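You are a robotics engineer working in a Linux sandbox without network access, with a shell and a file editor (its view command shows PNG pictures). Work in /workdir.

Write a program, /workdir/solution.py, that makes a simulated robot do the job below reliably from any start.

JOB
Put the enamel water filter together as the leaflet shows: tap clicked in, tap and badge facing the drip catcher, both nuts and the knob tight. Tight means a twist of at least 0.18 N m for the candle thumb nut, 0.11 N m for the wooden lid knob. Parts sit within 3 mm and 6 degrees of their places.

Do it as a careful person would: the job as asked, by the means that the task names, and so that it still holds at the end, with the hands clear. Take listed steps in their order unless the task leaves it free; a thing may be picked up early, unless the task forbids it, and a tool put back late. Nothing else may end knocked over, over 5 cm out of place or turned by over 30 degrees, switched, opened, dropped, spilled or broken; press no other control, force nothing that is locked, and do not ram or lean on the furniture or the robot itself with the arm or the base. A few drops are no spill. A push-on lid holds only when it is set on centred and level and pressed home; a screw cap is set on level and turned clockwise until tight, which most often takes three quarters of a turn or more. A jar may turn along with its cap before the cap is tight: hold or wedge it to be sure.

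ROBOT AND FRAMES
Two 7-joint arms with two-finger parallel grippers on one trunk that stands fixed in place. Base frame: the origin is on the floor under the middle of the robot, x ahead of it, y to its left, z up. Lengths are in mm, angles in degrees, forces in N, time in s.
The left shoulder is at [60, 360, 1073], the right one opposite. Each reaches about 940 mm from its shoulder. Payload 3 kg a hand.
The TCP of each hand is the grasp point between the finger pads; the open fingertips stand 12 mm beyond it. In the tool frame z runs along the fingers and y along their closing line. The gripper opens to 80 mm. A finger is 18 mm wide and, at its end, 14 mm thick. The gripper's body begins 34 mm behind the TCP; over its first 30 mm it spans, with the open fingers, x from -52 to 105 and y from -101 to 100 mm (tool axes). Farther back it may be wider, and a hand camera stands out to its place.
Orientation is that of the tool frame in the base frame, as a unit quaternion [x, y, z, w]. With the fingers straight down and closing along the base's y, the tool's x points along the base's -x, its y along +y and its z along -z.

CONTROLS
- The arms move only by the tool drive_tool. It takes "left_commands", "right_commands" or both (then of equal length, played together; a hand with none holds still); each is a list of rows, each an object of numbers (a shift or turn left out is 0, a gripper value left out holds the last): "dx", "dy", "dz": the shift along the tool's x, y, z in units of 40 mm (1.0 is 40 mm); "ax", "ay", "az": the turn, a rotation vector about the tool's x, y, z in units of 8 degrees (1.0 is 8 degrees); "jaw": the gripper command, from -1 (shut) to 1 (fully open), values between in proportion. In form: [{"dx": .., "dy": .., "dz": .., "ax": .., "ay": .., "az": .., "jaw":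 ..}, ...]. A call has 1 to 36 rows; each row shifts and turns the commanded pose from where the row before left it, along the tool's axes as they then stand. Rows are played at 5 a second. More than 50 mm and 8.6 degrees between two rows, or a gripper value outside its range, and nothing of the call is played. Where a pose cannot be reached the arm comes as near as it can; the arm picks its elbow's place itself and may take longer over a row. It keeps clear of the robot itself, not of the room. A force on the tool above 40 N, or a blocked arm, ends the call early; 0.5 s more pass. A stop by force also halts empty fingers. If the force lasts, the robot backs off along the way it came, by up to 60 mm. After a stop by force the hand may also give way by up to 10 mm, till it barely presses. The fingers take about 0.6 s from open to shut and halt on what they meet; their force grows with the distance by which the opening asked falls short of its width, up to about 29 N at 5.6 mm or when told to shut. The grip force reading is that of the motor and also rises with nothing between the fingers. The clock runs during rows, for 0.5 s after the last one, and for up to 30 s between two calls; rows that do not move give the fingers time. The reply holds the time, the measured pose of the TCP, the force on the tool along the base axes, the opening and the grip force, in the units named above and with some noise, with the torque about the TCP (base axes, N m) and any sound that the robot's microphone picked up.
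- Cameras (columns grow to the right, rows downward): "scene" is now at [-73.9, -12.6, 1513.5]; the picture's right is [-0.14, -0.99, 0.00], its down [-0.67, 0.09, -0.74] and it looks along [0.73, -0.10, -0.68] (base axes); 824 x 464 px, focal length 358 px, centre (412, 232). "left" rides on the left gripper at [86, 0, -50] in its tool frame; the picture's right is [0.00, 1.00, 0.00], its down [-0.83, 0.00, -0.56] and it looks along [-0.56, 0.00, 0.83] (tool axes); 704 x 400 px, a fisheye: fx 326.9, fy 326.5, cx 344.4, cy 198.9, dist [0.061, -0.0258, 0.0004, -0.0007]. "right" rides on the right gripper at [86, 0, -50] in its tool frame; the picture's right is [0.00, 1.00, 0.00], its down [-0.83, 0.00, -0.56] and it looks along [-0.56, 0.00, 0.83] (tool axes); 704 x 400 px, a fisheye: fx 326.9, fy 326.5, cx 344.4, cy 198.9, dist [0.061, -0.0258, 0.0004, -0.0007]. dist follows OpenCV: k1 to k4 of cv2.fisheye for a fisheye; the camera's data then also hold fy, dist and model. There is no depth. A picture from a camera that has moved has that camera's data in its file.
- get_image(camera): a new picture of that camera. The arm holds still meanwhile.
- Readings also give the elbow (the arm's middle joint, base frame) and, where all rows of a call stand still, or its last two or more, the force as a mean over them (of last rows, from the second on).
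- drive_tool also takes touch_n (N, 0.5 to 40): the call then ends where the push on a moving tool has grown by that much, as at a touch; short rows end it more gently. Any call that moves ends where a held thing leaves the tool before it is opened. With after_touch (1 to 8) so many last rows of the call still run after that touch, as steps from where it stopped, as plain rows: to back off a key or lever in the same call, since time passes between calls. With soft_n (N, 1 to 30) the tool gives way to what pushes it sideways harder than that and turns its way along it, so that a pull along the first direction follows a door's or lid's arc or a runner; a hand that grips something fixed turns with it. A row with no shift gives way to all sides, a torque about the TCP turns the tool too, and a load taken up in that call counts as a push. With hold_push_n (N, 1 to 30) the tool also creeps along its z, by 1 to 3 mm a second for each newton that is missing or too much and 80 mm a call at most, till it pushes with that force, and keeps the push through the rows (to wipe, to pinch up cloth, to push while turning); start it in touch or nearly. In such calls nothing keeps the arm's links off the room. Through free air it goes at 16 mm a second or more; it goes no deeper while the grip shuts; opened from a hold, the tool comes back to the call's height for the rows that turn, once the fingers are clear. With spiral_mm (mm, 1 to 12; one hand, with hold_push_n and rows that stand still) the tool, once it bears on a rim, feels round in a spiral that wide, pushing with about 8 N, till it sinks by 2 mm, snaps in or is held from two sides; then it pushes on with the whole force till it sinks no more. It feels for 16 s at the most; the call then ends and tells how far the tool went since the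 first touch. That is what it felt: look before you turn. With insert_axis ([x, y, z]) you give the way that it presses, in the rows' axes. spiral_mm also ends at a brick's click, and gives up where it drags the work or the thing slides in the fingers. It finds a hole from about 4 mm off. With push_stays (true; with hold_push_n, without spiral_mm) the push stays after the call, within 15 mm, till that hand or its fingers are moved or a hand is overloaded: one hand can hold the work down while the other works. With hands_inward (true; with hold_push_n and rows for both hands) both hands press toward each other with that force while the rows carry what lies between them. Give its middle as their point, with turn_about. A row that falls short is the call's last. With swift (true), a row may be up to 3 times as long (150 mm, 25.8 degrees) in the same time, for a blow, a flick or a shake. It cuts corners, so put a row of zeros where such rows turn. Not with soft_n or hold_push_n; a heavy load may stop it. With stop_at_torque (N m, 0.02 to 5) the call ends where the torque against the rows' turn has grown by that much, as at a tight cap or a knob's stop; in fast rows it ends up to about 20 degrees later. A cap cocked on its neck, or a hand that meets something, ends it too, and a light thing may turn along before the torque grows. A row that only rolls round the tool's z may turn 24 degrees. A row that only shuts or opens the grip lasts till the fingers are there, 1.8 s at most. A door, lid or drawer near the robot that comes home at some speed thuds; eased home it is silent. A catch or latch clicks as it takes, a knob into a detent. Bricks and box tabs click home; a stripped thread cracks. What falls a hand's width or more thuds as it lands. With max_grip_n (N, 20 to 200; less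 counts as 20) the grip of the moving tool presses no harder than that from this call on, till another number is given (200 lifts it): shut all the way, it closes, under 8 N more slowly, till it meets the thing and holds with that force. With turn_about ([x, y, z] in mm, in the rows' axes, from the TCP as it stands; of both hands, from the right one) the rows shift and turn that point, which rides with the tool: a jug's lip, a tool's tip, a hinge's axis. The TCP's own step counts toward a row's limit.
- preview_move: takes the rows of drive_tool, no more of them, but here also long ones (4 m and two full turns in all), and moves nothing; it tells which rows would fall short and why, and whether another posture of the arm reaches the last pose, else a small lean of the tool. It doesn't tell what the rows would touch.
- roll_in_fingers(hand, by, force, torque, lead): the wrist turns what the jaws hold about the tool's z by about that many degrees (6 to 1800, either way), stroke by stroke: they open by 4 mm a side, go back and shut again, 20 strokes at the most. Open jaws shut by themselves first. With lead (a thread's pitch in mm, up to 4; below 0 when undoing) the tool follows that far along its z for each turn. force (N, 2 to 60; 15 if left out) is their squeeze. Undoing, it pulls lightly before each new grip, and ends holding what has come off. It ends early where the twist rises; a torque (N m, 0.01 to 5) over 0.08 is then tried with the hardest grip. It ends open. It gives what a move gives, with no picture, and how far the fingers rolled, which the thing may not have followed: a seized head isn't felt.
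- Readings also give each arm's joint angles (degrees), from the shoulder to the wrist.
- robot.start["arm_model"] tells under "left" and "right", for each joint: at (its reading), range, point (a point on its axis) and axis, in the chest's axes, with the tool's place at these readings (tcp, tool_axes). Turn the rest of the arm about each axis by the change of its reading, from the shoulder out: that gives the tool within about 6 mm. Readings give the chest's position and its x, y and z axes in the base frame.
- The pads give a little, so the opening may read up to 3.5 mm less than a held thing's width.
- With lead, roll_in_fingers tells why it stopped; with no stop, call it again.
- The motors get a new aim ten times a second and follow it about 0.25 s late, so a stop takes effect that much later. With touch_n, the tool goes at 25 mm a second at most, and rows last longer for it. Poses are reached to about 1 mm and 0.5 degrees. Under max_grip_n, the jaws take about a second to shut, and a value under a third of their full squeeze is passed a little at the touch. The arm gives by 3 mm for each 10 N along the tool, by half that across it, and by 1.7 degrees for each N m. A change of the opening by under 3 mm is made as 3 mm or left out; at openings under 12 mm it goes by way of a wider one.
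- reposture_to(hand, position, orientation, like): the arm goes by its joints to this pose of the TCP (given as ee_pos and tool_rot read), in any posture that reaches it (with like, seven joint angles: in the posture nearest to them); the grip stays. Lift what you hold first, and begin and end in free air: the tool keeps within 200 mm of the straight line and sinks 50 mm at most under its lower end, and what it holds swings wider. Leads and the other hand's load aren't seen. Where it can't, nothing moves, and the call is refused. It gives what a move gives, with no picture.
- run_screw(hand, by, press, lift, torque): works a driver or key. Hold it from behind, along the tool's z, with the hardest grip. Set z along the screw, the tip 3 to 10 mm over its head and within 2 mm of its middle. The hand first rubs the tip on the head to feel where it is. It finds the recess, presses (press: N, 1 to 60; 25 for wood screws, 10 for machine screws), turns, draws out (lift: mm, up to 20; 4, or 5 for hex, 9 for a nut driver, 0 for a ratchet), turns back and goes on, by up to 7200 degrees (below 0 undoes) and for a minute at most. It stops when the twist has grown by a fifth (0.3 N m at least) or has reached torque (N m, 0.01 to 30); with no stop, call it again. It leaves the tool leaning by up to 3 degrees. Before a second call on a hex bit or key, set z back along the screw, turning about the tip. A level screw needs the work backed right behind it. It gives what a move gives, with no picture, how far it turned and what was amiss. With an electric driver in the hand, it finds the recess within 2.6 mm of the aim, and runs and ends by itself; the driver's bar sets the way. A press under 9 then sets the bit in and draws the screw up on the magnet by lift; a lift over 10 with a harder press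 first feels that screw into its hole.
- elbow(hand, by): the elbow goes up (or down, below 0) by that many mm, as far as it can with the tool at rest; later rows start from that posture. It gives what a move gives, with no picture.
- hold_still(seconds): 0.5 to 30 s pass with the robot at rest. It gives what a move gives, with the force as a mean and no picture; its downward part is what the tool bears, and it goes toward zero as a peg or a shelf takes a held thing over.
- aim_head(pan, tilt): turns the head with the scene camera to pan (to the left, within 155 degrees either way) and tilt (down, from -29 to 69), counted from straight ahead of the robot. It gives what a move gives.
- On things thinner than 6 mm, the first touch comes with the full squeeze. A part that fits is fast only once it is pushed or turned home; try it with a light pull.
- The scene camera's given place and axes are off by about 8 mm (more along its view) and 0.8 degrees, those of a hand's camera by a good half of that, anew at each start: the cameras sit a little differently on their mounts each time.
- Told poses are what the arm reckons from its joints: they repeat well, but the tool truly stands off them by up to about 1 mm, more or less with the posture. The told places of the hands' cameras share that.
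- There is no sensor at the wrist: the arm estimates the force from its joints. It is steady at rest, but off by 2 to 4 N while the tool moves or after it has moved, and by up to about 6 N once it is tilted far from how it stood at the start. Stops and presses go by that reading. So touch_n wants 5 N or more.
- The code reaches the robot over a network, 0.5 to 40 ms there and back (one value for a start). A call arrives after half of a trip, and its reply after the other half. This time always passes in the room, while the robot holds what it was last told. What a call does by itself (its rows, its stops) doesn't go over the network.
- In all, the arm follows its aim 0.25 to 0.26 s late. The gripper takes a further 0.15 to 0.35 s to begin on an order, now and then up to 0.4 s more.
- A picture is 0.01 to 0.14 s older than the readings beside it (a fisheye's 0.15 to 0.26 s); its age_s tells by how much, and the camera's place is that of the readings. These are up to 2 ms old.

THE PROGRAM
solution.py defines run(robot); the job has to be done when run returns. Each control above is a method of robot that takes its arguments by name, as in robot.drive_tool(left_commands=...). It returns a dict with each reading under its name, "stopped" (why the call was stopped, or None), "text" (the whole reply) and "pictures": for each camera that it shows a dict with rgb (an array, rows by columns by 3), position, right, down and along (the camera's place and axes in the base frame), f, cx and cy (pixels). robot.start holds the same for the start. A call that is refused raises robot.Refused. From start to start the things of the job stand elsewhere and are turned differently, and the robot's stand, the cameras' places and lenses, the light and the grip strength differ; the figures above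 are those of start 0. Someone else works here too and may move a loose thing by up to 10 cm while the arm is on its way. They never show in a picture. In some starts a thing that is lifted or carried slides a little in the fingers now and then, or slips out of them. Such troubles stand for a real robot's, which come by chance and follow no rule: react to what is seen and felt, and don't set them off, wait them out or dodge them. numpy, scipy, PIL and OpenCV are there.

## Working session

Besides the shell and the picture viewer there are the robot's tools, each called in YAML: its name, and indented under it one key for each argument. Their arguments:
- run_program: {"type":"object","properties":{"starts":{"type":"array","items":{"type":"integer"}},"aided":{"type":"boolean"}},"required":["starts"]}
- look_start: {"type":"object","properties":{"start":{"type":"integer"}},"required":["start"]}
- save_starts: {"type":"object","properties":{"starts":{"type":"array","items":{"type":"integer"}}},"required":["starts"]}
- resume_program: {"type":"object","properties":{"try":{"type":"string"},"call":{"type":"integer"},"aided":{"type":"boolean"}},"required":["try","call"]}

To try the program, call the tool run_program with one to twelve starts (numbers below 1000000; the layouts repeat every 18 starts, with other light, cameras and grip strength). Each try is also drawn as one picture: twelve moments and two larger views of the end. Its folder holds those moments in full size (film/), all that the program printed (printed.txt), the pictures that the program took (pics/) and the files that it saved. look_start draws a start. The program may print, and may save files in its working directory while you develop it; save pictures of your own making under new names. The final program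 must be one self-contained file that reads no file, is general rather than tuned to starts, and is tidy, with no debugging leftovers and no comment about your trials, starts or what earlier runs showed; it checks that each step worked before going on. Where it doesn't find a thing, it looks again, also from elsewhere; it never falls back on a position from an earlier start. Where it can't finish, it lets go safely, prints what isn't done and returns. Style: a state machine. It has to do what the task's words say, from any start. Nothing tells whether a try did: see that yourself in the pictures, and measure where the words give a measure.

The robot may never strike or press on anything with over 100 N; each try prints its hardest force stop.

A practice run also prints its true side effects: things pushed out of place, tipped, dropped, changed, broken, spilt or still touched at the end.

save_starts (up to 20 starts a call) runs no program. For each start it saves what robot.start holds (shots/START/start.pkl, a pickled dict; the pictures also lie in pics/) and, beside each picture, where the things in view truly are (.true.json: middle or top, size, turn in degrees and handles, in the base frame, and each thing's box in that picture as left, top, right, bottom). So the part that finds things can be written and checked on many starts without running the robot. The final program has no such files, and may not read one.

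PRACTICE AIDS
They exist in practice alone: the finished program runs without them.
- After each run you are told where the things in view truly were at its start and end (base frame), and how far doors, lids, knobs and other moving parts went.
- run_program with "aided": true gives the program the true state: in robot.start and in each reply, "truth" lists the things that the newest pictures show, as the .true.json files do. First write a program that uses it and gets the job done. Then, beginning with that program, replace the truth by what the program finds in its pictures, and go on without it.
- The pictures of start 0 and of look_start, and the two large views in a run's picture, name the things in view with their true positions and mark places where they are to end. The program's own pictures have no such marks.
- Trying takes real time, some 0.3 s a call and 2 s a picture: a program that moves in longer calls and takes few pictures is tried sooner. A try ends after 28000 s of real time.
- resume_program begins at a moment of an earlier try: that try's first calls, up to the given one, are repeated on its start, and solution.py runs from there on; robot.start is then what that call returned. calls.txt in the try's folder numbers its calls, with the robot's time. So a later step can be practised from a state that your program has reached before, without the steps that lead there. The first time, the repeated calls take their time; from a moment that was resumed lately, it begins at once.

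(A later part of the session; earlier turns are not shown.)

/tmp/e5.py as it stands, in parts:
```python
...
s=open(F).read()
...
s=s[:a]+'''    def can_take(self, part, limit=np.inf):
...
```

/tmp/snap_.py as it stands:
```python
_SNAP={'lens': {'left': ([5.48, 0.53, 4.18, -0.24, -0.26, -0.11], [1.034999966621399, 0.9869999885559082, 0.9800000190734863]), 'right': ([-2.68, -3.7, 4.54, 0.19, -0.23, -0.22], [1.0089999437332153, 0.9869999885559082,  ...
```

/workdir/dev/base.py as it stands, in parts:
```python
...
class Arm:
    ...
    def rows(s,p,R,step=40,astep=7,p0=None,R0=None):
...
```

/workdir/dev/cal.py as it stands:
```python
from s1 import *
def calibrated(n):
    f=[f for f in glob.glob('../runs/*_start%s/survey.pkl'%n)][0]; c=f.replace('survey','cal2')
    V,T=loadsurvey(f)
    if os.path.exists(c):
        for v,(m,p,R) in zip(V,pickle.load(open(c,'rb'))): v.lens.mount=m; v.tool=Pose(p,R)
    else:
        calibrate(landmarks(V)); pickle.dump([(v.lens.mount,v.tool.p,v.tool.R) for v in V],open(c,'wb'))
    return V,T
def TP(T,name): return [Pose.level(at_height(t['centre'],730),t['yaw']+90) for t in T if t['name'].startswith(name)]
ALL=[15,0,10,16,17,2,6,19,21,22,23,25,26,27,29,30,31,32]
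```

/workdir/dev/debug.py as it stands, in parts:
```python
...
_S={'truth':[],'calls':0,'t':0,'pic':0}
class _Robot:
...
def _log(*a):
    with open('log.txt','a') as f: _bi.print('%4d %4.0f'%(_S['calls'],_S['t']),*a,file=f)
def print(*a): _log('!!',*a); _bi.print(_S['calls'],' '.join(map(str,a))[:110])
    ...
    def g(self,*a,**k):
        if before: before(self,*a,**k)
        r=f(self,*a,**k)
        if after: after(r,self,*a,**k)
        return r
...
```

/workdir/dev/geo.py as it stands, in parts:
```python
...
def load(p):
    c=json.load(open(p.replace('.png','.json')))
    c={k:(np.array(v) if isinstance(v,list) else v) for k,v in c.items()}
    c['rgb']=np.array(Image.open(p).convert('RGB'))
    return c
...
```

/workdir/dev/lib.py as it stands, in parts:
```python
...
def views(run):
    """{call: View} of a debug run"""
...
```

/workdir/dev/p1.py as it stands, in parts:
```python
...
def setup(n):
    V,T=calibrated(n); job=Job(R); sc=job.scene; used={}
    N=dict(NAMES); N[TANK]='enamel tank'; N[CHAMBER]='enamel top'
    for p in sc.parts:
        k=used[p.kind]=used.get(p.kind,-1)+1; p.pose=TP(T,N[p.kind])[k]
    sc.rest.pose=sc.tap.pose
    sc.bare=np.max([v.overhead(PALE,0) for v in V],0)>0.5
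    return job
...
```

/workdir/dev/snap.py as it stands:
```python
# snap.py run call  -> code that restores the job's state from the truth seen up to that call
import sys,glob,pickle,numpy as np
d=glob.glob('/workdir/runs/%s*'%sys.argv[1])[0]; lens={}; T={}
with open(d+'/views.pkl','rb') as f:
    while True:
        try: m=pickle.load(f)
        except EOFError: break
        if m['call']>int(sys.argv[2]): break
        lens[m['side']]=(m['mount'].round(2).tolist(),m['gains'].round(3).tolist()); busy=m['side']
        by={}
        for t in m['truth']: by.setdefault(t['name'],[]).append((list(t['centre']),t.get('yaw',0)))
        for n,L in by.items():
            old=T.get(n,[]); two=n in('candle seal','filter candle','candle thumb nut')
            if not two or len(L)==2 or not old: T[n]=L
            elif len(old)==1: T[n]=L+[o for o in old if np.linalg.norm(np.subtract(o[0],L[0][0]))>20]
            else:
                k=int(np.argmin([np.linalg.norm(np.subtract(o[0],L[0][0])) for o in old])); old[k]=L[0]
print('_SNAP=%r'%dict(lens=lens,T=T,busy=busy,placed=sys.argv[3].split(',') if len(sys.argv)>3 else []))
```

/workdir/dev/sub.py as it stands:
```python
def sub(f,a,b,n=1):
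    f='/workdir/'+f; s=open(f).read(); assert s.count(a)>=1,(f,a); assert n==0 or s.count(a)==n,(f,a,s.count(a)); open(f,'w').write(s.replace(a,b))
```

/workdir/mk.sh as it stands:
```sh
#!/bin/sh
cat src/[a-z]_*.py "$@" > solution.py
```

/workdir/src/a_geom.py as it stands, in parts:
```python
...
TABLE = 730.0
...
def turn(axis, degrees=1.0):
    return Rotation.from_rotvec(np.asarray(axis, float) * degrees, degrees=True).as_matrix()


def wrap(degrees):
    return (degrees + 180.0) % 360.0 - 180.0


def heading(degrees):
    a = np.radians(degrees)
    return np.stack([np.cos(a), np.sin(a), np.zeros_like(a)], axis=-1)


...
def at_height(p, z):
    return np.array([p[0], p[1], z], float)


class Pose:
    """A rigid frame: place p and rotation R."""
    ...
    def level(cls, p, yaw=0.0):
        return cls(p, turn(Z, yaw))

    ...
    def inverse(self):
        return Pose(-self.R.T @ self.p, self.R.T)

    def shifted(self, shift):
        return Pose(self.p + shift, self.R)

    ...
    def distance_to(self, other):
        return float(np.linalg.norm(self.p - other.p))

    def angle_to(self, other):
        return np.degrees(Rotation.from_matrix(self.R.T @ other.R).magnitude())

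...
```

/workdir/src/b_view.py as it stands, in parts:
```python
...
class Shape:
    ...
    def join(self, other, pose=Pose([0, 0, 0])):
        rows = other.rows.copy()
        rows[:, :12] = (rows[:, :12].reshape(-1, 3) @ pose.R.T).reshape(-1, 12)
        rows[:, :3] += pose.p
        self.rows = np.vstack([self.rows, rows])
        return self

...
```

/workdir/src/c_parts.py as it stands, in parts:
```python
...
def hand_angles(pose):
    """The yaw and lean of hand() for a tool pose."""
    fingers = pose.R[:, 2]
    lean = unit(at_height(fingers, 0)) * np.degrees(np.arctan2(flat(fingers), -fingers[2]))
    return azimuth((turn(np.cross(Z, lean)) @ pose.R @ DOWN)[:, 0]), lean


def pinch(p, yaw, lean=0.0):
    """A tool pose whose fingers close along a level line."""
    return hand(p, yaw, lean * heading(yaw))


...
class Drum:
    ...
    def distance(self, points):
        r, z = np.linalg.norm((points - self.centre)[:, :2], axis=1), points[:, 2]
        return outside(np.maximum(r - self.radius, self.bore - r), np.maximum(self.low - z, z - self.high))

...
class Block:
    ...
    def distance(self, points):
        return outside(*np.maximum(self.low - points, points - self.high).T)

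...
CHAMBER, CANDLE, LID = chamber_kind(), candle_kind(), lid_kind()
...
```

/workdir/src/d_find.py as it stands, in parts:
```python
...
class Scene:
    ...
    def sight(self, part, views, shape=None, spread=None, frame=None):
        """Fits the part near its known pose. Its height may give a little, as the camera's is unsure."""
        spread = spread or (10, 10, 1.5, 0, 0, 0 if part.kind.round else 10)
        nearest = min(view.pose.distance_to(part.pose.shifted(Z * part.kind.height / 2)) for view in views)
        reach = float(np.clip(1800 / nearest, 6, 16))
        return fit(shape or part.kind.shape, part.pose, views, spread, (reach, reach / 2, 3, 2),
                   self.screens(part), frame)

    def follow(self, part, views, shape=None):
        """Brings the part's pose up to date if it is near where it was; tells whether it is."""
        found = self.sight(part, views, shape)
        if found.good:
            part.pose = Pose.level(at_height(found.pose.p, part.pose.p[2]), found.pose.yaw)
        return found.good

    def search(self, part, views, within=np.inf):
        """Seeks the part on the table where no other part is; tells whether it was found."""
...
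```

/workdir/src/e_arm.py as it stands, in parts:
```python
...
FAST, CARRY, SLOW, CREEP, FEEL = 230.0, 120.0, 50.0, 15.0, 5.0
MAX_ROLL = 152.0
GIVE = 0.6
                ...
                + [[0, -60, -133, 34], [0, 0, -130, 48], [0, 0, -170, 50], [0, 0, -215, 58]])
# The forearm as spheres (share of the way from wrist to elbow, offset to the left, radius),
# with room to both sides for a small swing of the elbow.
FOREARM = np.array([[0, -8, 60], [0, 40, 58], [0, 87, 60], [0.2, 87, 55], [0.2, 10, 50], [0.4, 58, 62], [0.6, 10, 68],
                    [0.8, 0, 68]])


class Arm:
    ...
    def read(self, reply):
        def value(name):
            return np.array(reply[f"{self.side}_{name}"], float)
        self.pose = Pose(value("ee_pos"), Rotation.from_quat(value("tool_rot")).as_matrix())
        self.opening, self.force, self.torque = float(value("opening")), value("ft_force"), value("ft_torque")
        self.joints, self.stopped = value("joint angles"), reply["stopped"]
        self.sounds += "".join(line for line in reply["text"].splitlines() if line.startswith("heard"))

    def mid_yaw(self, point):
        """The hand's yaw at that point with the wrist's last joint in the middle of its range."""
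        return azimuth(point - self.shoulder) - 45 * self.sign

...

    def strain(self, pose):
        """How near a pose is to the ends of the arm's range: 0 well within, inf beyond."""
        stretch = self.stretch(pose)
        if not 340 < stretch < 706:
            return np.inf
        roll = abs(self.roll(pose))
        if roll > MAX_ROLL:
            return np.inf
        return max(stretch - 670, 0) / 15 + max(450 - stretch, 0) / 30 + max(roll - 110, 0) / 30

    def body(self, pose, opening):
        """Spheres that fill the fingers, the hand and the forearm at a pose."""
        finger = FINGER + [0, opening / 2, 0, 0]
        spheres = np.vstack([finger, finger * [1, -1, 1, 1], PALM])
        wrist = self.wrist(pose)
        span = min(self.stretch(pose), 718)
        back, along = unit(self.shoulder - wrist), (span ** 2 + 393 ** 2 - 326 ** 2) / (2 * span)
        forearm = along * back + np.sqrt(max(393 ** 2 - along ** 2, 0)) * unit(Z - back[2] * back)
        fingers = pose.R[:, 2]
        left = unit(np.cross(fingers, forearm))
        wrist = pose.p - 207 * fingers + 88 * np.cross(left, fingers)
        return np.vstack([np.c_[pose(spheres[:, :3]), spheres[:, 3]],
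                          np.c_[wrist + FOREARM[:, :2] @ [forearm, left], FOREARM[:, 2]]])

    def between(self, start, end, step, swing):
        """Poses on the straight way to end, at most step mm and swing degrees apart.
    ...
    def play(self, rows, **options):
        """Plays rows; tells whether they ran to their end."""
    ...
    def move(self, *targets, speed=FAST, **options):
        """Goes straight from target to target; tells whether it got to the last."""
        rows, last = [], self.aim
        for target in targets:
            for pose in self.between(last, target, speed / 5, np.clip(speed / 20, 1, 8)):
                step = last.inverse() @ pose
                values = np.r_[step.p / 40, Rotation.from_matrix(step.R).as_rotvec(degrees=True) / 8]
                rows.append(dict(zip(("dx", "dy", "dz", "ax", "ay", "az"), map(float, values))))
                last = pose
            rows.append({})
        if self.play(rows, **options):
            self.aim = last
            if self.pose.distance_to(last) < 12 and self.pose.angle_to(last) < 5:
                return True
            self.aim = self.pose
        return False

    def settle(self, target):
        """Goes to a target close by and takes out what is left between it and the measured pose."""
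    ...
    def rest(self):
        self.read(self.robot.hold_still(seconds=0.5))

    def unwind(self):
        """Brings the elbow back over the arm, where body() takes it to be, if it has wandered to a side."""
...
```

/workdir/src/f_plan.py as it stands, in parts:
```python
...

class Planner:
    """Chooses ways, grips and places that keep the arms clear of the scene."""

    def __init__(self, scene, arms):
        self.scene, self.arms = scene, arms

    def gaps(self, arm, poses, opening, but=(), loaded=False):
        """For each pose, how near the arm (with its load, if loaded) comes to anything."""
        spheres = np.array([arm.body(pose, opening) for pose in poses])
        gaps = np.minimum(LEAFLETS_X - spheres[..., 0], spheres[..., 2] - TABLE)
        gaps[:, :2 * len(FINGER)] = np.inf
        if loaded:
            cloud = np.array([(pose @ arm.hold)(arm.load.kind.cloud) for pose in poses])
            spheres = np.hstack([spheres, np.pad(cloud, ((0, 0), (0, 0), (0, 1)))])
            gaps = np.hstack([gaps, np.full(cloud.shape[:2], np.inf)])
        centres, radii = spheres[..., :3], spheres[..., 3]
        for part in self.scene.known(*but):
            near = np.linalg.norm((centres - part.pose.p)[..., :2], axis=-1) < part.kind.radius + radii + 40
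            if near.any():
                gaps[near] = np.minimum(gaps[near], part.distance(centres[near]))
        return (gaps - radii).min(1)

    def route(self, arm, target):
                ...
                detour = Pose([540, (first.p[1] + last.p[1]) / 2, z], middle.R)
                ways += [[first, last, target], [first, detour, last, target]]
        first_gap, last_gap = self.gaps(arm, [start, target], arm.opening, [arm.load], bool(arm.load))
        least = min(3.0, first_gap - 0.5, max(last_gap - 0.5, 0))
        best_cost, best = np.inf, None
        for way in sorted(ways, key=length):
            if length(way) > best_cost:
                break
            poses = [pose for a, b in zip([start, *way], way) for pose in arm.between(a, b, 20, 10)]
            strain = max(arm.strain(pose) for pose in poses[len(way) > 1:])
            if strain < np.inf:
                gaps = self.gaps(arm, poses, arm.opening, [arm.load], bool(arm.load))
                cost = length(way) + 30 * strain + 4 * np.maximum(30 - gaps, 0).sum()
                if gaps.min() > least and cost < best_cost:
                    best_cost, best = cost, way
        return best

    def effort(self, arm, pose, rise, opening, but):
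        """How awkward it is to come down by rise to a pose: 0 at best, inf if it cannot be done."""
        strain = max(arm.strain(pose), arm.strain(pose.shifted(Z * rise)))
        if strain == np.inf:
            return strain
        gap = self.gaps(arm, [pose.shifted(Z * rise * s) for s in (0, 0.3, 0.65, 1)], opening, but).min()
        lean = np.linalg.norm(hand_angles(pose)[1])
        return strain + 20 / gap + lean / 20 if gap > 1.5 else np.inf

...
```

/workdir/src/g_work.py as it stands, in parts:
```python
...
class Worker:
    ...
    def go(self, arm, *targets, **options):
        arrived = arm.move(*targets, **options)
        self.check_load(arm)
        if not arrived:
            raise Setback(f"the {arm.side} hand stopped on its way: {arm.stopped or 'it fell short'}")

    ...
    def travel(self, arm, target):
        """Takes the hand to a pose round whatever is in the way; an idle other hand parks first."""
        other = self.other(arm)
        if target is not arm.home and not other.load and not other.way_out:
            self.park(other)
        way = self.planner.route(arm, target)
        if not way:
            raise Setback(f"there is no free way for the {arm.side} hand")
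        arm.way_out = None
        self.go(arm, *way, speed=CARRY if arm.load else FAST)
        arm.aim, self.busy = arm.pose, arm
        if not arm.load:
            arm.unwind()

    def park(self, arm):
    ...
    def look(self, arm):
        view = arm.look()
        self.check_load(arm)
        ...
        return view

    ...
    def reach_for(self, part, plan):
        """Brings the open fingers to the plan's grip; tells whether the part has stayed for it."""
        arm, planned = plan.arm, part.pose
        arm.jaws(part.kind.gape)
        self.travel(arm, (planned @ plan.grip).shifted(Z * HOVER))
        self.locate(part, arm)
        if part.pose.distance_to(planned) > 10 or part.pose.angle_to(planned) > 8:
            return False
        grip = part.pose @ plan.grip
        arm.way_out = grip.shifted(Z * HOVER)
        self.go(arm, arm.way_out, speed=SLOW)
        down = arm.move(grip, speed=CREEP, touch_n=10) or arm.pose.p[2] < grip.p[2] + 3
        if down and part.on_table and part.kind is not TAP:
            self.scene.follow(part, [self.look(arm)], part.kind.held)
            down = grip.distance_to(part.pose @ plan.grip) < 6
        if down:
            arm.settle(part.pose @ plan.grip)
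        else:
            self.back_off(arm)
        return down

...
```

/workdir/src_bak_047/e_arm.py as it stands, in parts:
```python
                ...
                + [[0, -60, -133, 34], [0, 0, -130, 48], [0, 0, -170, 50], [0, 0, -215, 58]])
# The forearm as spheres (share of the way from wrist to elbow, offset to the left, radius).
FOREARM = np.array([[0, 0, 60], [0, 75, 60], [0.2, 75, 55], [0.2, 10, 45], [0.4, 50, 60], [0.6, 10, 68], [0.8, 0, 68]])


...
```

```bash
cd /workdir; python3 - <<'P'
import glob,re,collections
for d in sorted(glob.glob('runs/04[4-9]_*')+glob.glob('runs/05*')):
    try: L=open(d+'/log.txt').read().splitlines()
    except: continue
    st='';out=[];h=s=None
    for l in L:
        m=re.search(r'== (\w+)',l)
        if m: st=m[1]
        m=re.search(r'hold .*err \[(.*?)\]',l)
        if m: h=list(map(float,m[1].split()))
        m=re.search(r'see .*err \[(.*?)\]',l)
        if m: s=list(map(float,m[1].split()))
        m=re.search(r'lowered to (\S+) above',l)
        if m and st=='place_seals' and h and s: out.append('%s(%.1f,%.1f)'%(m[1],h[0]-s[0],h[1]-s[1]))
    print(d[5:],' '.join(out))
P
```

```text
044_start0 -0.7(-0.2,-0.2) -1.0(-0.4,0.4)
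044_start10 
044_start6 -0.9(0.1,0.2) 0.7(-1.1,1.3)
044_start7 0.1(-0.5,-0.1) 0.2(-0.7,1.2)
044_start8 -0.7(0.4,-1.0) -1.6(0.1,0.6)
044_start9 0.7(0.1,0.7) 1.0(0.0,0.9)
045_start10 -0.8(-0.4,-0.5) 0.2(0.0,-0.3)
045_start11 
045_start12 23.2(0.0,-0.5) 25.0(0.5,-0.1) -0.9(0.0,-0.7) -1.6(0.5,1.2)
045_start15 -0.2(1.0,0.0) -0.8(0.9,0.6)
046_start10 
047_start11 -0.9(1.1,0.4) 0.2(-0.2,1.3)
047_start43 14.6(-0.2,-1.3) 15.0(0.6,-1.3) 14.4(-0.6,-1.3) 15.8(0.2,-1.4) 0.8(0.3,-1.0) 1.0(-0.4,1.0)
047_start49 
047_start50 -1.3(0.5,-0.6) -1.0(0.0,0.2)
047_start52 -1.0(-0.2,-0.2) -1.1(0.2,0.2)
047_start53 -1.7(0.3,0.0) -0.2(0.3,-0.1)
048_start49 -0.9(0.7,-0.4) -1.6(-0.1,0.0)
048_start54 -1.3(-0.2,0.1) -0.7(0.0,0.0)
048_start57 -1.0(-0.2,-0.6) -0.9(-0.1,-0.4)
048_start60 -1.1(-0.4,-0.2) 0.9(-0.9,0.8)
048_start62 -0.1(0.1,0.2) 1.3(-0.2,1.0)
048_start63 -0.6(0.9,0.1) -0.9(0.5,0.0)
049_start57 
050_start57 
051_start57 -0.9(-0.1,0.1) -1.1(0.1,0.2)
051_start63 -0.7(-0.4,-0.6) -1.4(-0.5,0.1)
051_start73 -1.0(0.2,-0.5) -1.0(0.1,0.0)
051_start74 -1.1(0.3,-0.7) -0.9(0.9,0.5)
051_start76 24.0(0.1,-0.4) 25.2(-0.5,-0.5) -1.3(-0.8,-0.3) 0.4(-0.6,1.5)
051_start77 -0.9(0.0,-0.1) -1.2(0.8,1.2)
051_start82 -0.7(0.0,0.4) -1.2(-0.3,0.7)
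051_start87 -1.0(0.7,-0.2) -1.3(0.1,0.2)
```

```bash
cd /workdir/dev; cat p1.py | head -30; cat > t_lean.py <<'P'
from p1 import *
arm=setup(ALL[0]).arms[1]
for p,yaw,c in (((703.1,57.5,1009.7),-66,(708.7,16.3)),((706.4,62.2,1009.8),-73,(708.3,21.8)),((701.6,58.7,1009.3),-66,(708.4,19.2))):
    pose=pinch(np.array(p),yaw,20); ch=Pose([*c,906])
    b=arm.body(pose,44); g=CHAMBER.distance(ch,b[:,:3])-b[:,3]
    k=g.argmin(); print('old',g[k].round(1),pose.inverse()(b[k,:3]).round())
    for s in ([-42,14,-44,10],[-42,-14,-44,10],[-42,0,-44,10],[-42,20,-44,10],[-42,-20,-44,10],[-38,0,-54,18]):
        print(s,(CHAMBER.distance(ch,pose([s[:3]]))-s[3]).round(1))
P
python3 t_lean.py
```

```text
# offline planning check on true layouts
from cal import *
import lib
for f in ('g_work','h_job'): exec(compile(open('/workdir/src/%s.py'%f).read(),f,'exec'))
class R:
    start=pickle.load(open('/workdir/shots/0/start.pkl','rb')); Refused=KeyError
def setup(n):
    V,T=calibrated(n); job=Job(R); sc=job.scene; used={}
    N=dict(NAMES); N[TANK]='enamel tank'; N[CHAMBER]='enamel top'
    for p in sc.parts:
        k=used[p.kind]=used.get(p.kind,-1)+1; p.pose=TP(T,N[p.kind])[k]
    sc.rest.pose=sc.tap.pose
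    sc.bare=np.max([v.overhead(PALE,0) for v in V],0)>0.5
    return job
if __name__=='__main__':
    ims=[]
    for n in ALL:
        job=setup(n); t0=time.time(); t=job.planner.stand_target(); print(n%18,t.p,round(t.yaw),[p.kind.name for p in job.planner.in_way(t)],'%.1f'%(time.time()-t0))
        ims.append(np.dstack([job.scene.bare.astype(np.uint8)*255]*3)[::-1,::-1])
    sheet(ims,W=1600)
old -0.9 [  0.  38. -21.]
[-42, 14, -44, 10] [44.6]
[-42, -14, -44, 10] [46.4]
[-42, 0, -44, 10] [44.]
[-42, 20, -44, 10] [45.8]
[-42, -20, -44, 10] [48.3]
[-38, 0, -54, 18] [42.2]
old 0.7 [  0.  38. -21.]
[-42, 14, -44, 10] [45.9]
[-42, -14, -44, 10] [46.5]
[-42, 0, -44, 10] [44.8]
[-42, 20, -44, 10] [47.3]
[-42, -20, -44, 10] [48.2]
[-38, 0, -54, 18] [42.6]
old 0.9 [  0.  38. -21.]
[-42, 14, -44, 10] [44.3]
[-42, -14, -44, 10] [46.9]
[-42, 0, -44, 10] [44.1]
[-42, 20, -44, 10] [45.3]
[-42, -20, -44, 10] [49.]
[-38, 0, -54, 18] [42.1]
```

```bash
cd /workdir/dev; sed -i 's/yaw,20)/yaw,-20)/' t_lean.py; python3 t_lean.py
```

```text
old 7.8 [ -0.  38. -21.]
[-42, 14, -44, 10] [38.2]
[-42, -14, -44, 10] [20.9]
[-42, 0, -44, 10] [28.1]
[-42, 20, -44, 10] [36.4]
[-42, -20, -44, 10] [19.2]
[-38, 0, -54, 18] [27.5]
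old 9.6 [  0.  38. -21.]
[-42, 14, -44, 10] [34.]
[-42, -14, -44, 10] [19.8]
[-42, 0, -44, 10] [25.1]
[-42, 20, -44, 10] [37.6]
[-42, -20, -44, 10] [19.]
[-38, 0, -54, 18] [25.]
old 9.8 [ -0.  38. -21.]
[-42, 14, -44, 10] [36.2]
[-42, -14, -44, 10] [19.4]
[-42, 0, -44, 10] [26.2]
[-42, 20, -44, 10] [37.4]
[-42, -20, -44, 10] [17.9]
[-38, 0, -54, 18] [25.8]
```

```bash
cd /workdir/dev; cat show.py; cat > t_lean2.py <<'P'
from p1 import *
arm=setup(ALL[0]).arms[1]
f=open('/workdir/runs/051_start73/views.pkl','rb')
while True:
    try: d=pickle.load(f)
    except EOFError: break
    if d['call']==470: break
P=Pose(d['p'],d['R']); print(hand_angles(P), P.p)
pose=Pose([703.1,57.5,1009.7],P.R); ch=Pose([708.7,16.3,906])
b=arm.body(pose,44); g=CHAMBER.distance(ch,b[:,:3])-b[:,3]
for k in np.argsort(g)[:6]: print(g[k].round(1),pose.inverse()(b[k,:3]).round(),b[k,3])
rim=ch(heading(np.arange(0,360,10.))*83.6+Z*118.2)
print(np.c_[np.arange(0,360,10),pose.inverse()(rim).round()])
P
python3 t_lean2.py; grep -n "^47[0-9]\b" ../runs/051_start73/calls.txt | cut -c1-250
```

```text
from lib import *
# show.py run call[:x0,y0,x1,y1] ... (picture turned so that the fingers are on top)
V=views(sys.argv[1]); ims=[]
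for a in sys.argv[2:]:
    c,_,box=a.partition(':'); c=min(V.calls,key=lambda k:abs(k-int(c))); im=V[c].rgb.astype(np.uint8)[::-1,::-1]
    if box: x0,y0,x1,y1=map(int,box.split(',')); im=im[y0:y1,x0:x1]; s=min(700/im.shape[1],500/im.shape[0])
    else: s=1
    im=cv2.resize(im,None,fx=s,fy=s,interpolation=cv2.INTER_CUBIC); cv2.putText(im,str(c),(4,16),0,.6,(255,255,0),2); ims.append(im)
sheet(ims,W=1420)
(np.float64(-66.73510072194487), array([-7.51, 18.32,  0.  ])) [ 703.    55.  1088.8]
8.3 [ -0.  38. -21.] 13.0
10.1 [-13. -88. -47.] 13.0
10.9 [-13.  72. -47.] 13.0
13.4 [ 2. 29.  5.] 7.0
13.4 [ 2. 31. -7.] 8.5
13.7 [-13.  56. -47.] 13.0
[[   0.  -64.   66.  -38.]
 [  10.  -51.   70.  -33.]
 [  20.  -37.   72.  -28.]
 [  30.  -24.   72.  -23.]
 [  40.  -10.   69.  -19.]
 [  50.    3.   64.  -14.]
 [  60.   14.   56.  -10.]
 [  70.   24.   46.   -6.]
 [  80.   33.   35.   -3.]
 [  90.   39.   22.   -1.]
 [ 100.   44.    8.    0.]
 [ 110.   46.   -6.    1.]
 [ 120.   45.  -21.    1.]
 [ 130.   43.  -35.   -0.]
 [ 140.   38.  -49.   -2.]
 [ 150.   30.  -61.   -5.]
 [ 160.   21.  -72.   -8.]
 [ 170.   10.  -81.  -12.]
 [ 180.   -2.  -88.  -17.]
 [ 190.  -15.  -92.  -21.]
 [ 200.  -28.  -94.  -26.]
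 [ 210.  -42.  -94.  -31.]
 [ 220.  -55.  -91.  -36.]
 [ 230.  -68.  -86.  -40.]
 [ 240.  -80.  -78.  -45.]
 [ 250.  -90.  -68.  -48.]
 [ 260.  -98.  -57.  -51.]
 [ 270. -105.  -44.  -53.]
 [ 280. -109.  -30.  -55.]
 [ 290. -111.  -16.  -56.]
 [ 300. -111.   -1.  -55.]
 [ 310. -108.   13.  -54.]
 [ 320. -103.   27.  -52.]
 [ 330.  -96.   39.  -50.]
 [ 340.  -87.   50.  -46.]
 [ 350.  -76.   59.  -42.]]
470:470 729.6 s get_image
471:471 730.6 s drive_tool
472:472 738.3 s drive_tool
473:473 746.0 s drive_tool
474:474 749.0 s drive_tool
475:475 755.3 s drive_tool
476:476 756.3 s hold_still
477:477 756.3 s get_image
478:478 757.3 s drive_tool
479:479 758.2 s drive_tool
```

```bash
cd /workdir; cat res.sh; ls dev/*.py | tr '\n' ' '; ls runs/051_start73 runs/051_start73/film; sed -n 468,476p runs/051_start73/calls.txt
```

```text
#!/bin/sh
# res.sh run call placed [experiment]
cd /workdir; python3 dev/snap.py $1 $2 $3 > /tmp/snap_.py; ./mk.sh dev/debug.py /tmp/snap_.py $4
dev/ba.py dev/base.py dev/cal.py dev/debug.py dev/dev_.py dev/dry.py dev/e1.py dev/e2.py dev/e3.py dev/e4.py dev/fk.py dev/fresh.py dev/geo.py dev/hist.py dev/k.py dev/lib.py dev/m1.py dev/m2.py dev/m3.py dev/m4.py dev/meas.py dev/off.py dev/p1.py dev/pad.py dev/pad2.py dev/pad3.py dev/s1.py dev/s2.py dev/s3.py dev/s4.py dev/s5.py dev/sheet.py dev/show.py dev/snap.py dev/sub.py dev/t1.py dev/t10.py dev/t11.py dev/t12.py dev/t13.py dev/t2.py dev/t20.py dev/t21.py dev/t22.py dev/t3.py dev/t4.py dev/t49.py dev/t5.py dev/t6.py dev/t7.py dev/t8.py dev/t9.py dev/t_common.py dev/t_lean.py dev/t_lean2.py dev/t_pick.py dev/unused.py dev/v1.py dev/v10.py dev/v11.py dev/v12.py dev/v13.py dev/v14.py dev/v15.py dev/v2.py dev/v3.py dev/v4.py dev/v5.py dev/v6.py dev/v7.py dev/v8.py dev/v9.py dev/x1.py dev/x2.py dev/x3.py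 dev/x4.py dev/x5.py dev/x6.py dev/zoom.py runs/051_start73:
calls.txt
film
film.png
log.txt
pics
printed.txt
solution.py
views.pkl

runs/051_start73/film:
00_0s.png
01_72s.png
02_124s.png
03_207s.png
04_329s.png
05_504s.png
06_693s.png
07_912s.png
08_1125s.png
09_1390s.png
10_1715s.png
11_2085s.png
468 728.6 s drive_tool
469 729.6 s hold_still
470 729.6 s get_image
471 730.6 s drive_tool
472 738.3 s drive_tool
473 746.0 s drive_tool
474 749.0 s drive_tool
475 755.3 s drive_tool
476 756.3 s hold_still
```

```bash
cd /workdir; cp -r src src_bak_051; cat > /tmp/ed1.py <<'P'
import sys
sys.path.insert(0,'/workdir/dev')
from sub import sub
sub('src/e_arm.py','''# The forearm as spheres (share of the way from wrist to elbow, offset to the left, radius),
# with room to both sides for a small swing of the elbow.
FOREARM = np.array([[0, -8, 60], [0, 40, 58], [0, 87, 60], [0.2, 87, 55], [0.2, 10, 50], [0.4, 58, 62], [0.6, 10, 68],
                    [0.8, 0, 68]])
''','''# The forearm as spheres (share of the way from wrist to elbow, offset to the left, radius).
FOREARM = np.array([[0, 0, 60], [0, 75, 60], [0.2, 75, 55], [0.2, 10, 45], [0.4, 50, 60], [0.6, 10, 68], [0.8, 0, 68]])
''')
sub('src/e_arm.py','''    def strain(self, pose):
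        """How near a pose is to the ends of the arm's range: 0 well within, inf beyond."""
        stretch = self.stretch(pose)
        if not 340 < stretch < 706:
            return np.inf
        roll = abs(self.roll(pose))
        if roll > MAX_ROLL:
            return np.inf
''','''    def strain(self, pose, reserve=0.0):
        """How near a pose is to the ends of the arm's range, less a reserve: 0 well within, inf beyond."""
        stretch = self.stretch(pose)
        if not 336 + reserve < stretch < 708 - reserve:
            return np.inf
        roll = abs(self.roll(pose))
        if roll > MAX_ROLL - reserve:
            return np.inf
''')
sub('src/e_arm.py','MAX_ROLL = 152.0','MAX_ROLL = 155.0')
sub('src/e_arm.py','''    def body(self, pose, opening):
        """Spheres that fill the fingers, the hand and the forearm at a pose."""
''','''    def body(self, pose, opening, since=None):
        """Spheres that fill the fingers, the hand and the forearm at a pose.

        They leave the elbow room to wander aside, the more the farther the hand has turned since a pose.
        """
''')
sub('src/e_arm.py','''        wrist = pose.p - 207 * fingers + 88 * np.cross(left, fingers)
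        return np.vstack([np.c_[pose(spheres[:, :3]), spheres[:, 3]],
                          np.c_[wrist + FOREARM[:, :2] @ [forearm, left], FOREARM[:, 2]]])
''','''        limb = 88 * np.cross(left, fingers) - 207 * fingers + FOREARM[:, :2] @ [forearm, left]
        since = since or pose
        across = wrap(self.mid_yaw(pose.p) - self.mid_yaw(since.p))
        swing = turn(fingers, min(6 + abs(across) + abs(self.roll(pose) - self.roll(since)) / 3, 30))
        return np.vstack([np.c_[pose(spheres[:, :3]), spheres[:, 3]],
                          *(np.c_[pose.p + each, FOREARM[:, 2]] for each in (limb, limb @ swing, limb @ swing.T))])
''')
sub('src/f_plan.py','''    def gaps(self, arm, poses, opening, but=(), loaded=False):
        """For each pose, how near the arm (with its load, if loaded) comes to anything."""
        spheres = np.array([arm.body(pose, opening) for pose in poses])
''','''    def gaps(self, arm, poses, opening, but=(), loaded=False, since=None):
        """For each pose, how near the arm (with its load, if loaded) comes to anything."""
        spheres = np.array([arm.body(pose, opening, since) for pose in poses])
''')
sub('src/f_plan.py','''            poses = [pose for a, b in zip([start, *way], way) for pose in arm.between(a, b, 20, 10)]
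            strain = max(arm.strain(pose) for pose in poses[len(way) > 1:])
            if strain < np.inf:
                gaps = self.gaps(arm, poses, arm.opening, [arm.load], bool(arm.load))
''','''            legs = [arm.between(a, b, 20, 10) for a, b in zip([start, *way], way)]
            strain = max(arm.strain(pose) for pose in sum(legs, [])[len(way) > 1:])
            if strain < np.inf:
                fresh = [start] * (len(way) - 1) + [way[-2] if dives(way) else start]
                gaps = np.hstack([self.gaps(arm, leg, arm.opening, [arm.load], bool(arm.load), since)
                                  for leg, since in zip(legs, fresh)])
''')
sub('src/f_plan.py','''class Planner:
''','''def dives(way):
    """Whether a way ends with a long descent, before which the elbow can be unwound."""
    return len(way) > 1 and way[-2].p[2] > way[-1].p[2] + 30


class Planner:
''')
sub('src/f_plan.py','''        strain = max(arm.strain(pose), arm.strain(pose.shifted(Z * rise)))
''','''        strain = max(arm.strain(pose, 4), arm.strain(pose.shifted(Z * rise), 4))
''')
sub('src/g_work.py','''        self.go(arm, *way, speed=CARRY if arm.load else FAST)
        arm.aim, self.busy = arm.pose, arm
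        if not arm.load:
            arm.unwind()
''','''        for stage in (way[:-1], way[-1:]) if dives(way) else (way,):
            self.go(arm, *stage, speed=CARRY if arm.load else FAST)
            arm.aim, self.busy = arm.pose, arm
            if stage[-1] is not target or not arm.load:
                arm.unwind()
''')
sub('src/g_work.py','''            self.scene.follow(part, [self.look(arm)], part.kind.held)
            down = grip.distance_to(part.pose @ plan.grip) < 6
''','''            found = self.scene.sight(part, [self.look(arm)], part.kind.held)
            if found.good and (found.support > 0.85 or found.pose.distance_to(part.pose) < 3):
                part.pose = Pose.level(at_height(found.pose.p, TABLE), found.pose.yaw)
            down = grip.distance_to(part.pose @ plan.grip) < 6
''')
P
python3 /tmp/ed1.py; grep -n "class Fit" -A25 src/b_view.py; cat > dev/x7.py <<'P'
def experiment(job):
    arm=job.arms[1]; r=arm.robot
    arm.aim=arm.pose
    arm.settle(Pose([703.1,55.0,1030],arm.pose.R))
    for k in range(14):
        arm.move(arm.aim.shifted(-Z*2),speed=FEEL); arm.rest()
        _log(arm.pose.p,hand_angles(arm.pose)[1],arm.force,np.round(arm.torque*100))
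        if k in (3,9,13):
            arm.look(); _log([ (t['name'][-8:],t['centre'],t['tilt']) for t in _S['truth'] if t['centre'][2]>900])
    r.get_image(camera='scene')
    a=job.arms[0]; a.move(pinch([690,260,1060],-90,30)); a.look()
P
./res.sh 051_start73 470 -s1 dev/x7.py
```

```text
270:class Fit:
271-    """A fitted pose; support is the share of the expected edge points that lie on an edge."""
272-
273-    def __init__(self, pose, matches):
274-        self.pose = pose
275-        self.expected = sum(m.expected for m in matches)
276-        self.hits = sum(int(np.sum(np.abs(m.errors(pose)) < 1.2)) for m in matches)
277-        self.support = self.hits / max(self.expected, 1)
278-        self.merit = self.hits - 0.5 * self.expected
279-
280-    @property
281-    def good(self):
282-        return self.support > 0.6 and self.hits >= 12
283-
284-
285-def robust_step(slopes, errors, scale, values, spread):
286-    """One Gauss-Newton step that makes little of errors beyond scale."""
287-    weighted = slopes / (1 + (errors / scale) ** 2)[:, None]
288-    prior = 1 / np.asarray(spread, float) ** 2
289-    return -np.linalg.solve(weighted.T @ slopes + np.diag(prior), weighted.T @ errors + prior * values)
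290-
291-
292-SLIDE = (50, 50, 0, 0, 0, 0)
293-SLIDE_TURN = (50, 50, 0, 0, 0, 50)
294-
295-
```

resume_program:
  try: "051_start73"
  call: 470
  aided: true

```text
start 73: the program ran to its end; ended at 775 s after 43 calls; force stops 0; side effects: wf candle0 is still touched; picture: runs/052_start73/film.png
truly, at the start (base frame, mm): oak filter stand middle [769.0, 41.0, 767.0], turned -87.0 degrees; drip catcher middle [574.0, 310.0, 741.0], turned -89.0 degrees; enamel tank middle [818.0, 308.0, 790.0], turned -106.0 degrees; enamel top chamber middle [833.0, -172.0, 790.0], turned -92.0 degrees; candle seal middle [583.0, -61.0, 735.0], turned 13.0 degrees; filter candle middle [738.0, -372.0, 766.0], turned -11.0 degrees; candle seal middle [674.0, -234.0, 735.0], turned -14.0 degrees; filter candle middle [627.0, -134.0, 766.0], turned -55.0 degrees; enamel lid middle [745.0, 581.0, 755.0], turned 152.0 degrees; push-in tap middle [615.0, 412.0, 772.0], turned -104.0 degrees; candle thumb nut middle [585.0, 23.0, 737.0], turned -75.0 degrees; candle thumb nut middle [635.0, -373.0, 737.0], turned 100.0 degrees; wooden lid knob middle [866.0, -330.0, 741.0], turned 96.0 degrees; tap rest middle [607.0, 414.0, 742.0], turned -104.0 degrees
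truly, at the end (base frame, mm): oak filter stand middle [666.0, 11.0, 767.0], turned -84.0 degrees; drip catcher middle [563.0, 0.0, 755.0], turned -84.0 degrees; enamel tank middle [707.0, 17.0, 856.0], turned -83.0 degrees; enamel top chamber middle [709.0, 17.0, 966.0], turned -81.0 degrees; filter candle middle [702.0, 56.0, 972.0], turned -77.0 degrees; filter candle middle [627.0, -134.0, 766.0], turned -55.0 degrees; enamel lid middle [745.0, 581.0, 755.0], turned 152.0 degrees; push-in tap middle [590.0, 3.0, 837.0], turned -83.0 degrees; candle thumb nut middle [579.0, -240.0, 737.0], turned -60.0 degrees; candle thumb nut middle [635.0, -373.0, 737.0], turned 100.0 degrees; wooden lid knob middle [866.0, -330.0, 741.0], turned 96.0 degrees; tap rest middle [607.0, 414.0, 742.0], turned -104.0 degrees
```

```bash
cd /workdir; cat runs/052_start73/log.txt | cut -c1-200; ls runs/052_start73/pics
```

```text
   6  738 [ 702.6   55.1 1028.5] [-7.5 18.3  0. ] [ 1.4  1.3 -1.9] [-20.  19. -21.]
   8  740 [ 702.6   55.3 1026.4] [-7.5 18.3  0. ] [ 0.9  1.1 -2.5] [ -3.  11. -19.]
  10  742 [ 702.5   55.4 1024.7] [-7.5 18.3  0. ] [ 0.5  1.3 -2.3] [-5. 14. -2.]
  12  744 [ 702.7   55.5 1023.3] [-7.5 18.3  0. ] [ 0.3  1.3 -1.8] [-7.  6. -9.]
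  14  746 [(' chamber', [709.0, 16.0, 966.0], 0), ('dle seal', [714.0, -22.0, 925.0], 0), ('r candle', [702.0, 55.0, 991.0], 0), ('dle seal', [702.0, 55.0, 925.0], 0)]
  16  748 [ 702.7   55.5 1021.3] [-7.5 18.3  0. ] [ 0.3  1.5 -1.6] [ 0.  4. 16.]
  18  750 [ 702.8   55.5 1019.3] [-7.5 18.3  0. ] [-0.3  1.3 -2. ] [19.  2. 12.]
  20  752 [ 703.    55.7 1017.2] [-7.5 18.3  0. ] [-0.5  1.5 -1.6] [-7.  0.  6.]
  22  755 [ 703.    55.7 1015.4] [-7.5 18.3  0. ] [-0.1  1.6 -1.3] [ 1.  9. 13.]
  24  757 [ 702.7   55.5 1013.5] [-7.5 18.3  0. ] [ 0.2  1.5 -2. ] [11. 19. 14.]
  26  759 [ 702.9   55.6 1011.5] [-7.5 18.3  0. ] [ 0.8  1.6 -1.9] [-4. 28. 20.]
  28  760 [(' chamber', [709.0, 16.0, 966.0], 0), ('dle seal', [714.0, -22.0, 925.0], 0), ('r candle', [703.0, 56.0, 979.0], 0), ('dle seal', [702.0, 55.0, 925.0], 0)]
  30  763 [ 702.9   55.7 1009.5] [-7.5 18.3  0. ] [ 0.2  1.1 -2.6] [ 2.  6. 15.]
  32  765 [ 702.9   55.9 1007.8] [-7.5 18.3  0. ] [-0.2  1.2 -2.2] [ 6. 12. 11.]
  34  767 [ 703.    55.8 1005.8] [-7.5 18.3  0. ] [-0.1  1.5 -2.6] [ 8.  8. 30.]
  36  770 [ 702.8   55.6 1003.8] [-7.5 18.3  0. ] [-0.1  0.6 -2.5] [20.  9.  3.]
  38  771 [(' chamber', [709.0, 16.0, 966.0], 0), ('dle seal', [714.0, -22.0, 925.0], 0), ('r candle', [702.0, 56.0, 972.0], 0), ('dle seal', [702.0, 55.0, 925.0], 0)]
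  42  775 end; cpu 1 s
517_right.json
517_right.png
533_right.json
533_right.png
547_right.json
547_right.png
558_right.json
558_right.png
559_scene.json
559_scene.png
562_left.json
562_left.png
```

```bash
cd /workdir; cat > /tmp/ed2.py <<'P'
import sys
sys.path.insert(0,'/workdir/dev')
from sub import sub
sub('src/e_arm.py','''        """Goes straight from target to target; tells whether it got to the last."""
''','''        """Goes straight from target to target; tells whether it got to the last.

        Rows count in tenths of a mm and of a degree, so each one makes up for the rounding of the last.
        """
''')
sub('src/e_arm.py','''                values = np.r_[step.p / 40, Rotation.from_matrix(step.R).as_rotvec(degrees=True) / 8]
                rows.append(dict(zip(("dx", "dy", "dz", "ax", "ay", "az"), map(float, values))))
                last = pose
''','''                shift, spin = np.round([step.p, Rotation.from_matrix(step.R).as_rotvec(degrees=True)], 1)
                rows.append(dict(zip(("dx", "dy", "dz", "ax", "ay", "az"), np.r_[shift / 40, spin / 8].tolist())))
                last = last @ Pose(shift, turn(spin))
''')
P
python3 /tmp/ed2.py; cat > dev/x7.py <<'P'
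def experiment(job):
    arm=job.arms[1]; r=arm.robot
    arm.aim=arm.pose
    T=Pose([703.1,55.0,1089],arm.pose.R)
    arm.settle(T); _log(arm.pose.p,hand_angles(arm.pose))
    arm.move(T.shifted(-Z*83),speed=FEEL,touch_n=9); _log(arm.pose.p,hand_angles(arm.pose),arm.force,arm.stopped)
    a=job.arms[0]; a.aim=a.pose
    for v in (0.1,0.14,0.04,0.26):
        p=a.pose; a.play([{'az':v/8}]*35+[{}]); _log('az',v,35*v,p.angle_to(a.pose))
    for v in (0.14,0.04,0.26):
        p=a.pose; a.play([{'dx':v/40}]*35+[{}]); _log('dx',v,35*v,p.distance_to(a.pose))
P
./res.sh 051_start73 470 -s1 dev/x7.py
```

```text
(no output)
```

resume_program:
  try: "051_start73"
  call: 470
  aided: true

```text
start 73: the program ran to its end; ended at 807 s after 15 calls; force stops 0; side effects: wf candle0 is still touched; picture: runs/053_start73/film.png
truly, at the start (base frame, mm): oak filter stand middle [769.0, 41.0, 767.0], turned -87.0 degrees; drip catcher middle [574.0, 310.0, 741.0], turned -89.0 degrees; enamel tank middle [818.0, 308.0, 790.0], turned -106.0 degrees; enamel top chamber middle [833.0, -172.0, 790.0], turned -92.0 degrees; candle seal middle [583.0, -61.0, 735.0], turned 13.0 degrees; filter candle middle [738.0, -372.0, 766.0], turned -11.0 degrees; candle seal middle [674.0, -234.0, 735.0], turned -14.0 degrees; filter candle middle [627.0, -134.0, 766.0], turned -55.0 degrees; enamel lid middle [745.0, 581.0, 755.0], turned 152.0 degrees; push-in tap middle [615.0, 412.0, 772.0], turned -104.0 degrees; candle thumb nut middle [585.0, 23.0, 737.0], turned -75.0 degrees; candle thumb nut middle [635.0, -373.0, 737.0], turned 100.0 degrees; wooden lid knob middle [866.0, -330.0, 741.0], turned 96.0 degrees; tap rest middle [607.0, 414.0, 742.0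], turned -104.0 degrees
truly, at the end (base frame, mm): oak filter stand middle [666.0, 11.0, 767.0], turned -84.0 degrees; drip catcher middle [563.0, 0.0, 755.0], turned -84.0 degrees; enamel tank middle [707.0, 17.0, 856.0], turned -83.0 degrees; enamel top chamber middle [709.0, 16.0, 966.0], turned -81.0 degrees; filter candle middle [703.0, 55.0, 974.0], turned -77.0 degrees; filter candle middle [627.0, -134.0, 766.0], turned -55.0 degrees; enamel lid middle [745.0, 581.0, 755.0], turned 152.0 degrees; push-in tap middle [590.0, 3.0, 837.0], turned -83.0 degrees; candle thumb nut middle [579.0, -240.0, 737.0], turned -60.0 degrees; candle thumb nut middle [635.0, -373.0, 737.0], turned 100.0 degrees; wooden lid knob middle [866.0, -330.0, 741.0], turned 96.0 degrees; tap rest middle [607.0, 414.0, 742.0], turned -104.0 degrees
```

```bash
cd /workdir; cat runs/053_start73/log.txt | cut -c1-200
```

```text
   4  734 [ 703.6   54.3 1088.8] (np.float64(-66.73510072194487), array([-7.5, 18.3,  0. ]))
   7  753 [ 703.2   55.2 1006.3] (np.float64(-66.73510072194487), array([-7.5, 18.3,  0. ])) [-0.6  1.9 -1. ] None
   8  760 az 0.1 3.5 3.436606097954328
   9  768 az 0.14 4.9 4.711265516871823
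  10  776 az 0.04 1.4000000000000001 1.38045422109869
  11  784 az 0.26 9.1 9.358484349714004
  12  791 dx 0.14 4.9 4.47660585711988
  13  799 dx 0.04 1.4000000000000001 0.09999999999990905
  14  807 dx 0.26 9.1 9.582275303914013
  14  807 end; cpu 0 s
```

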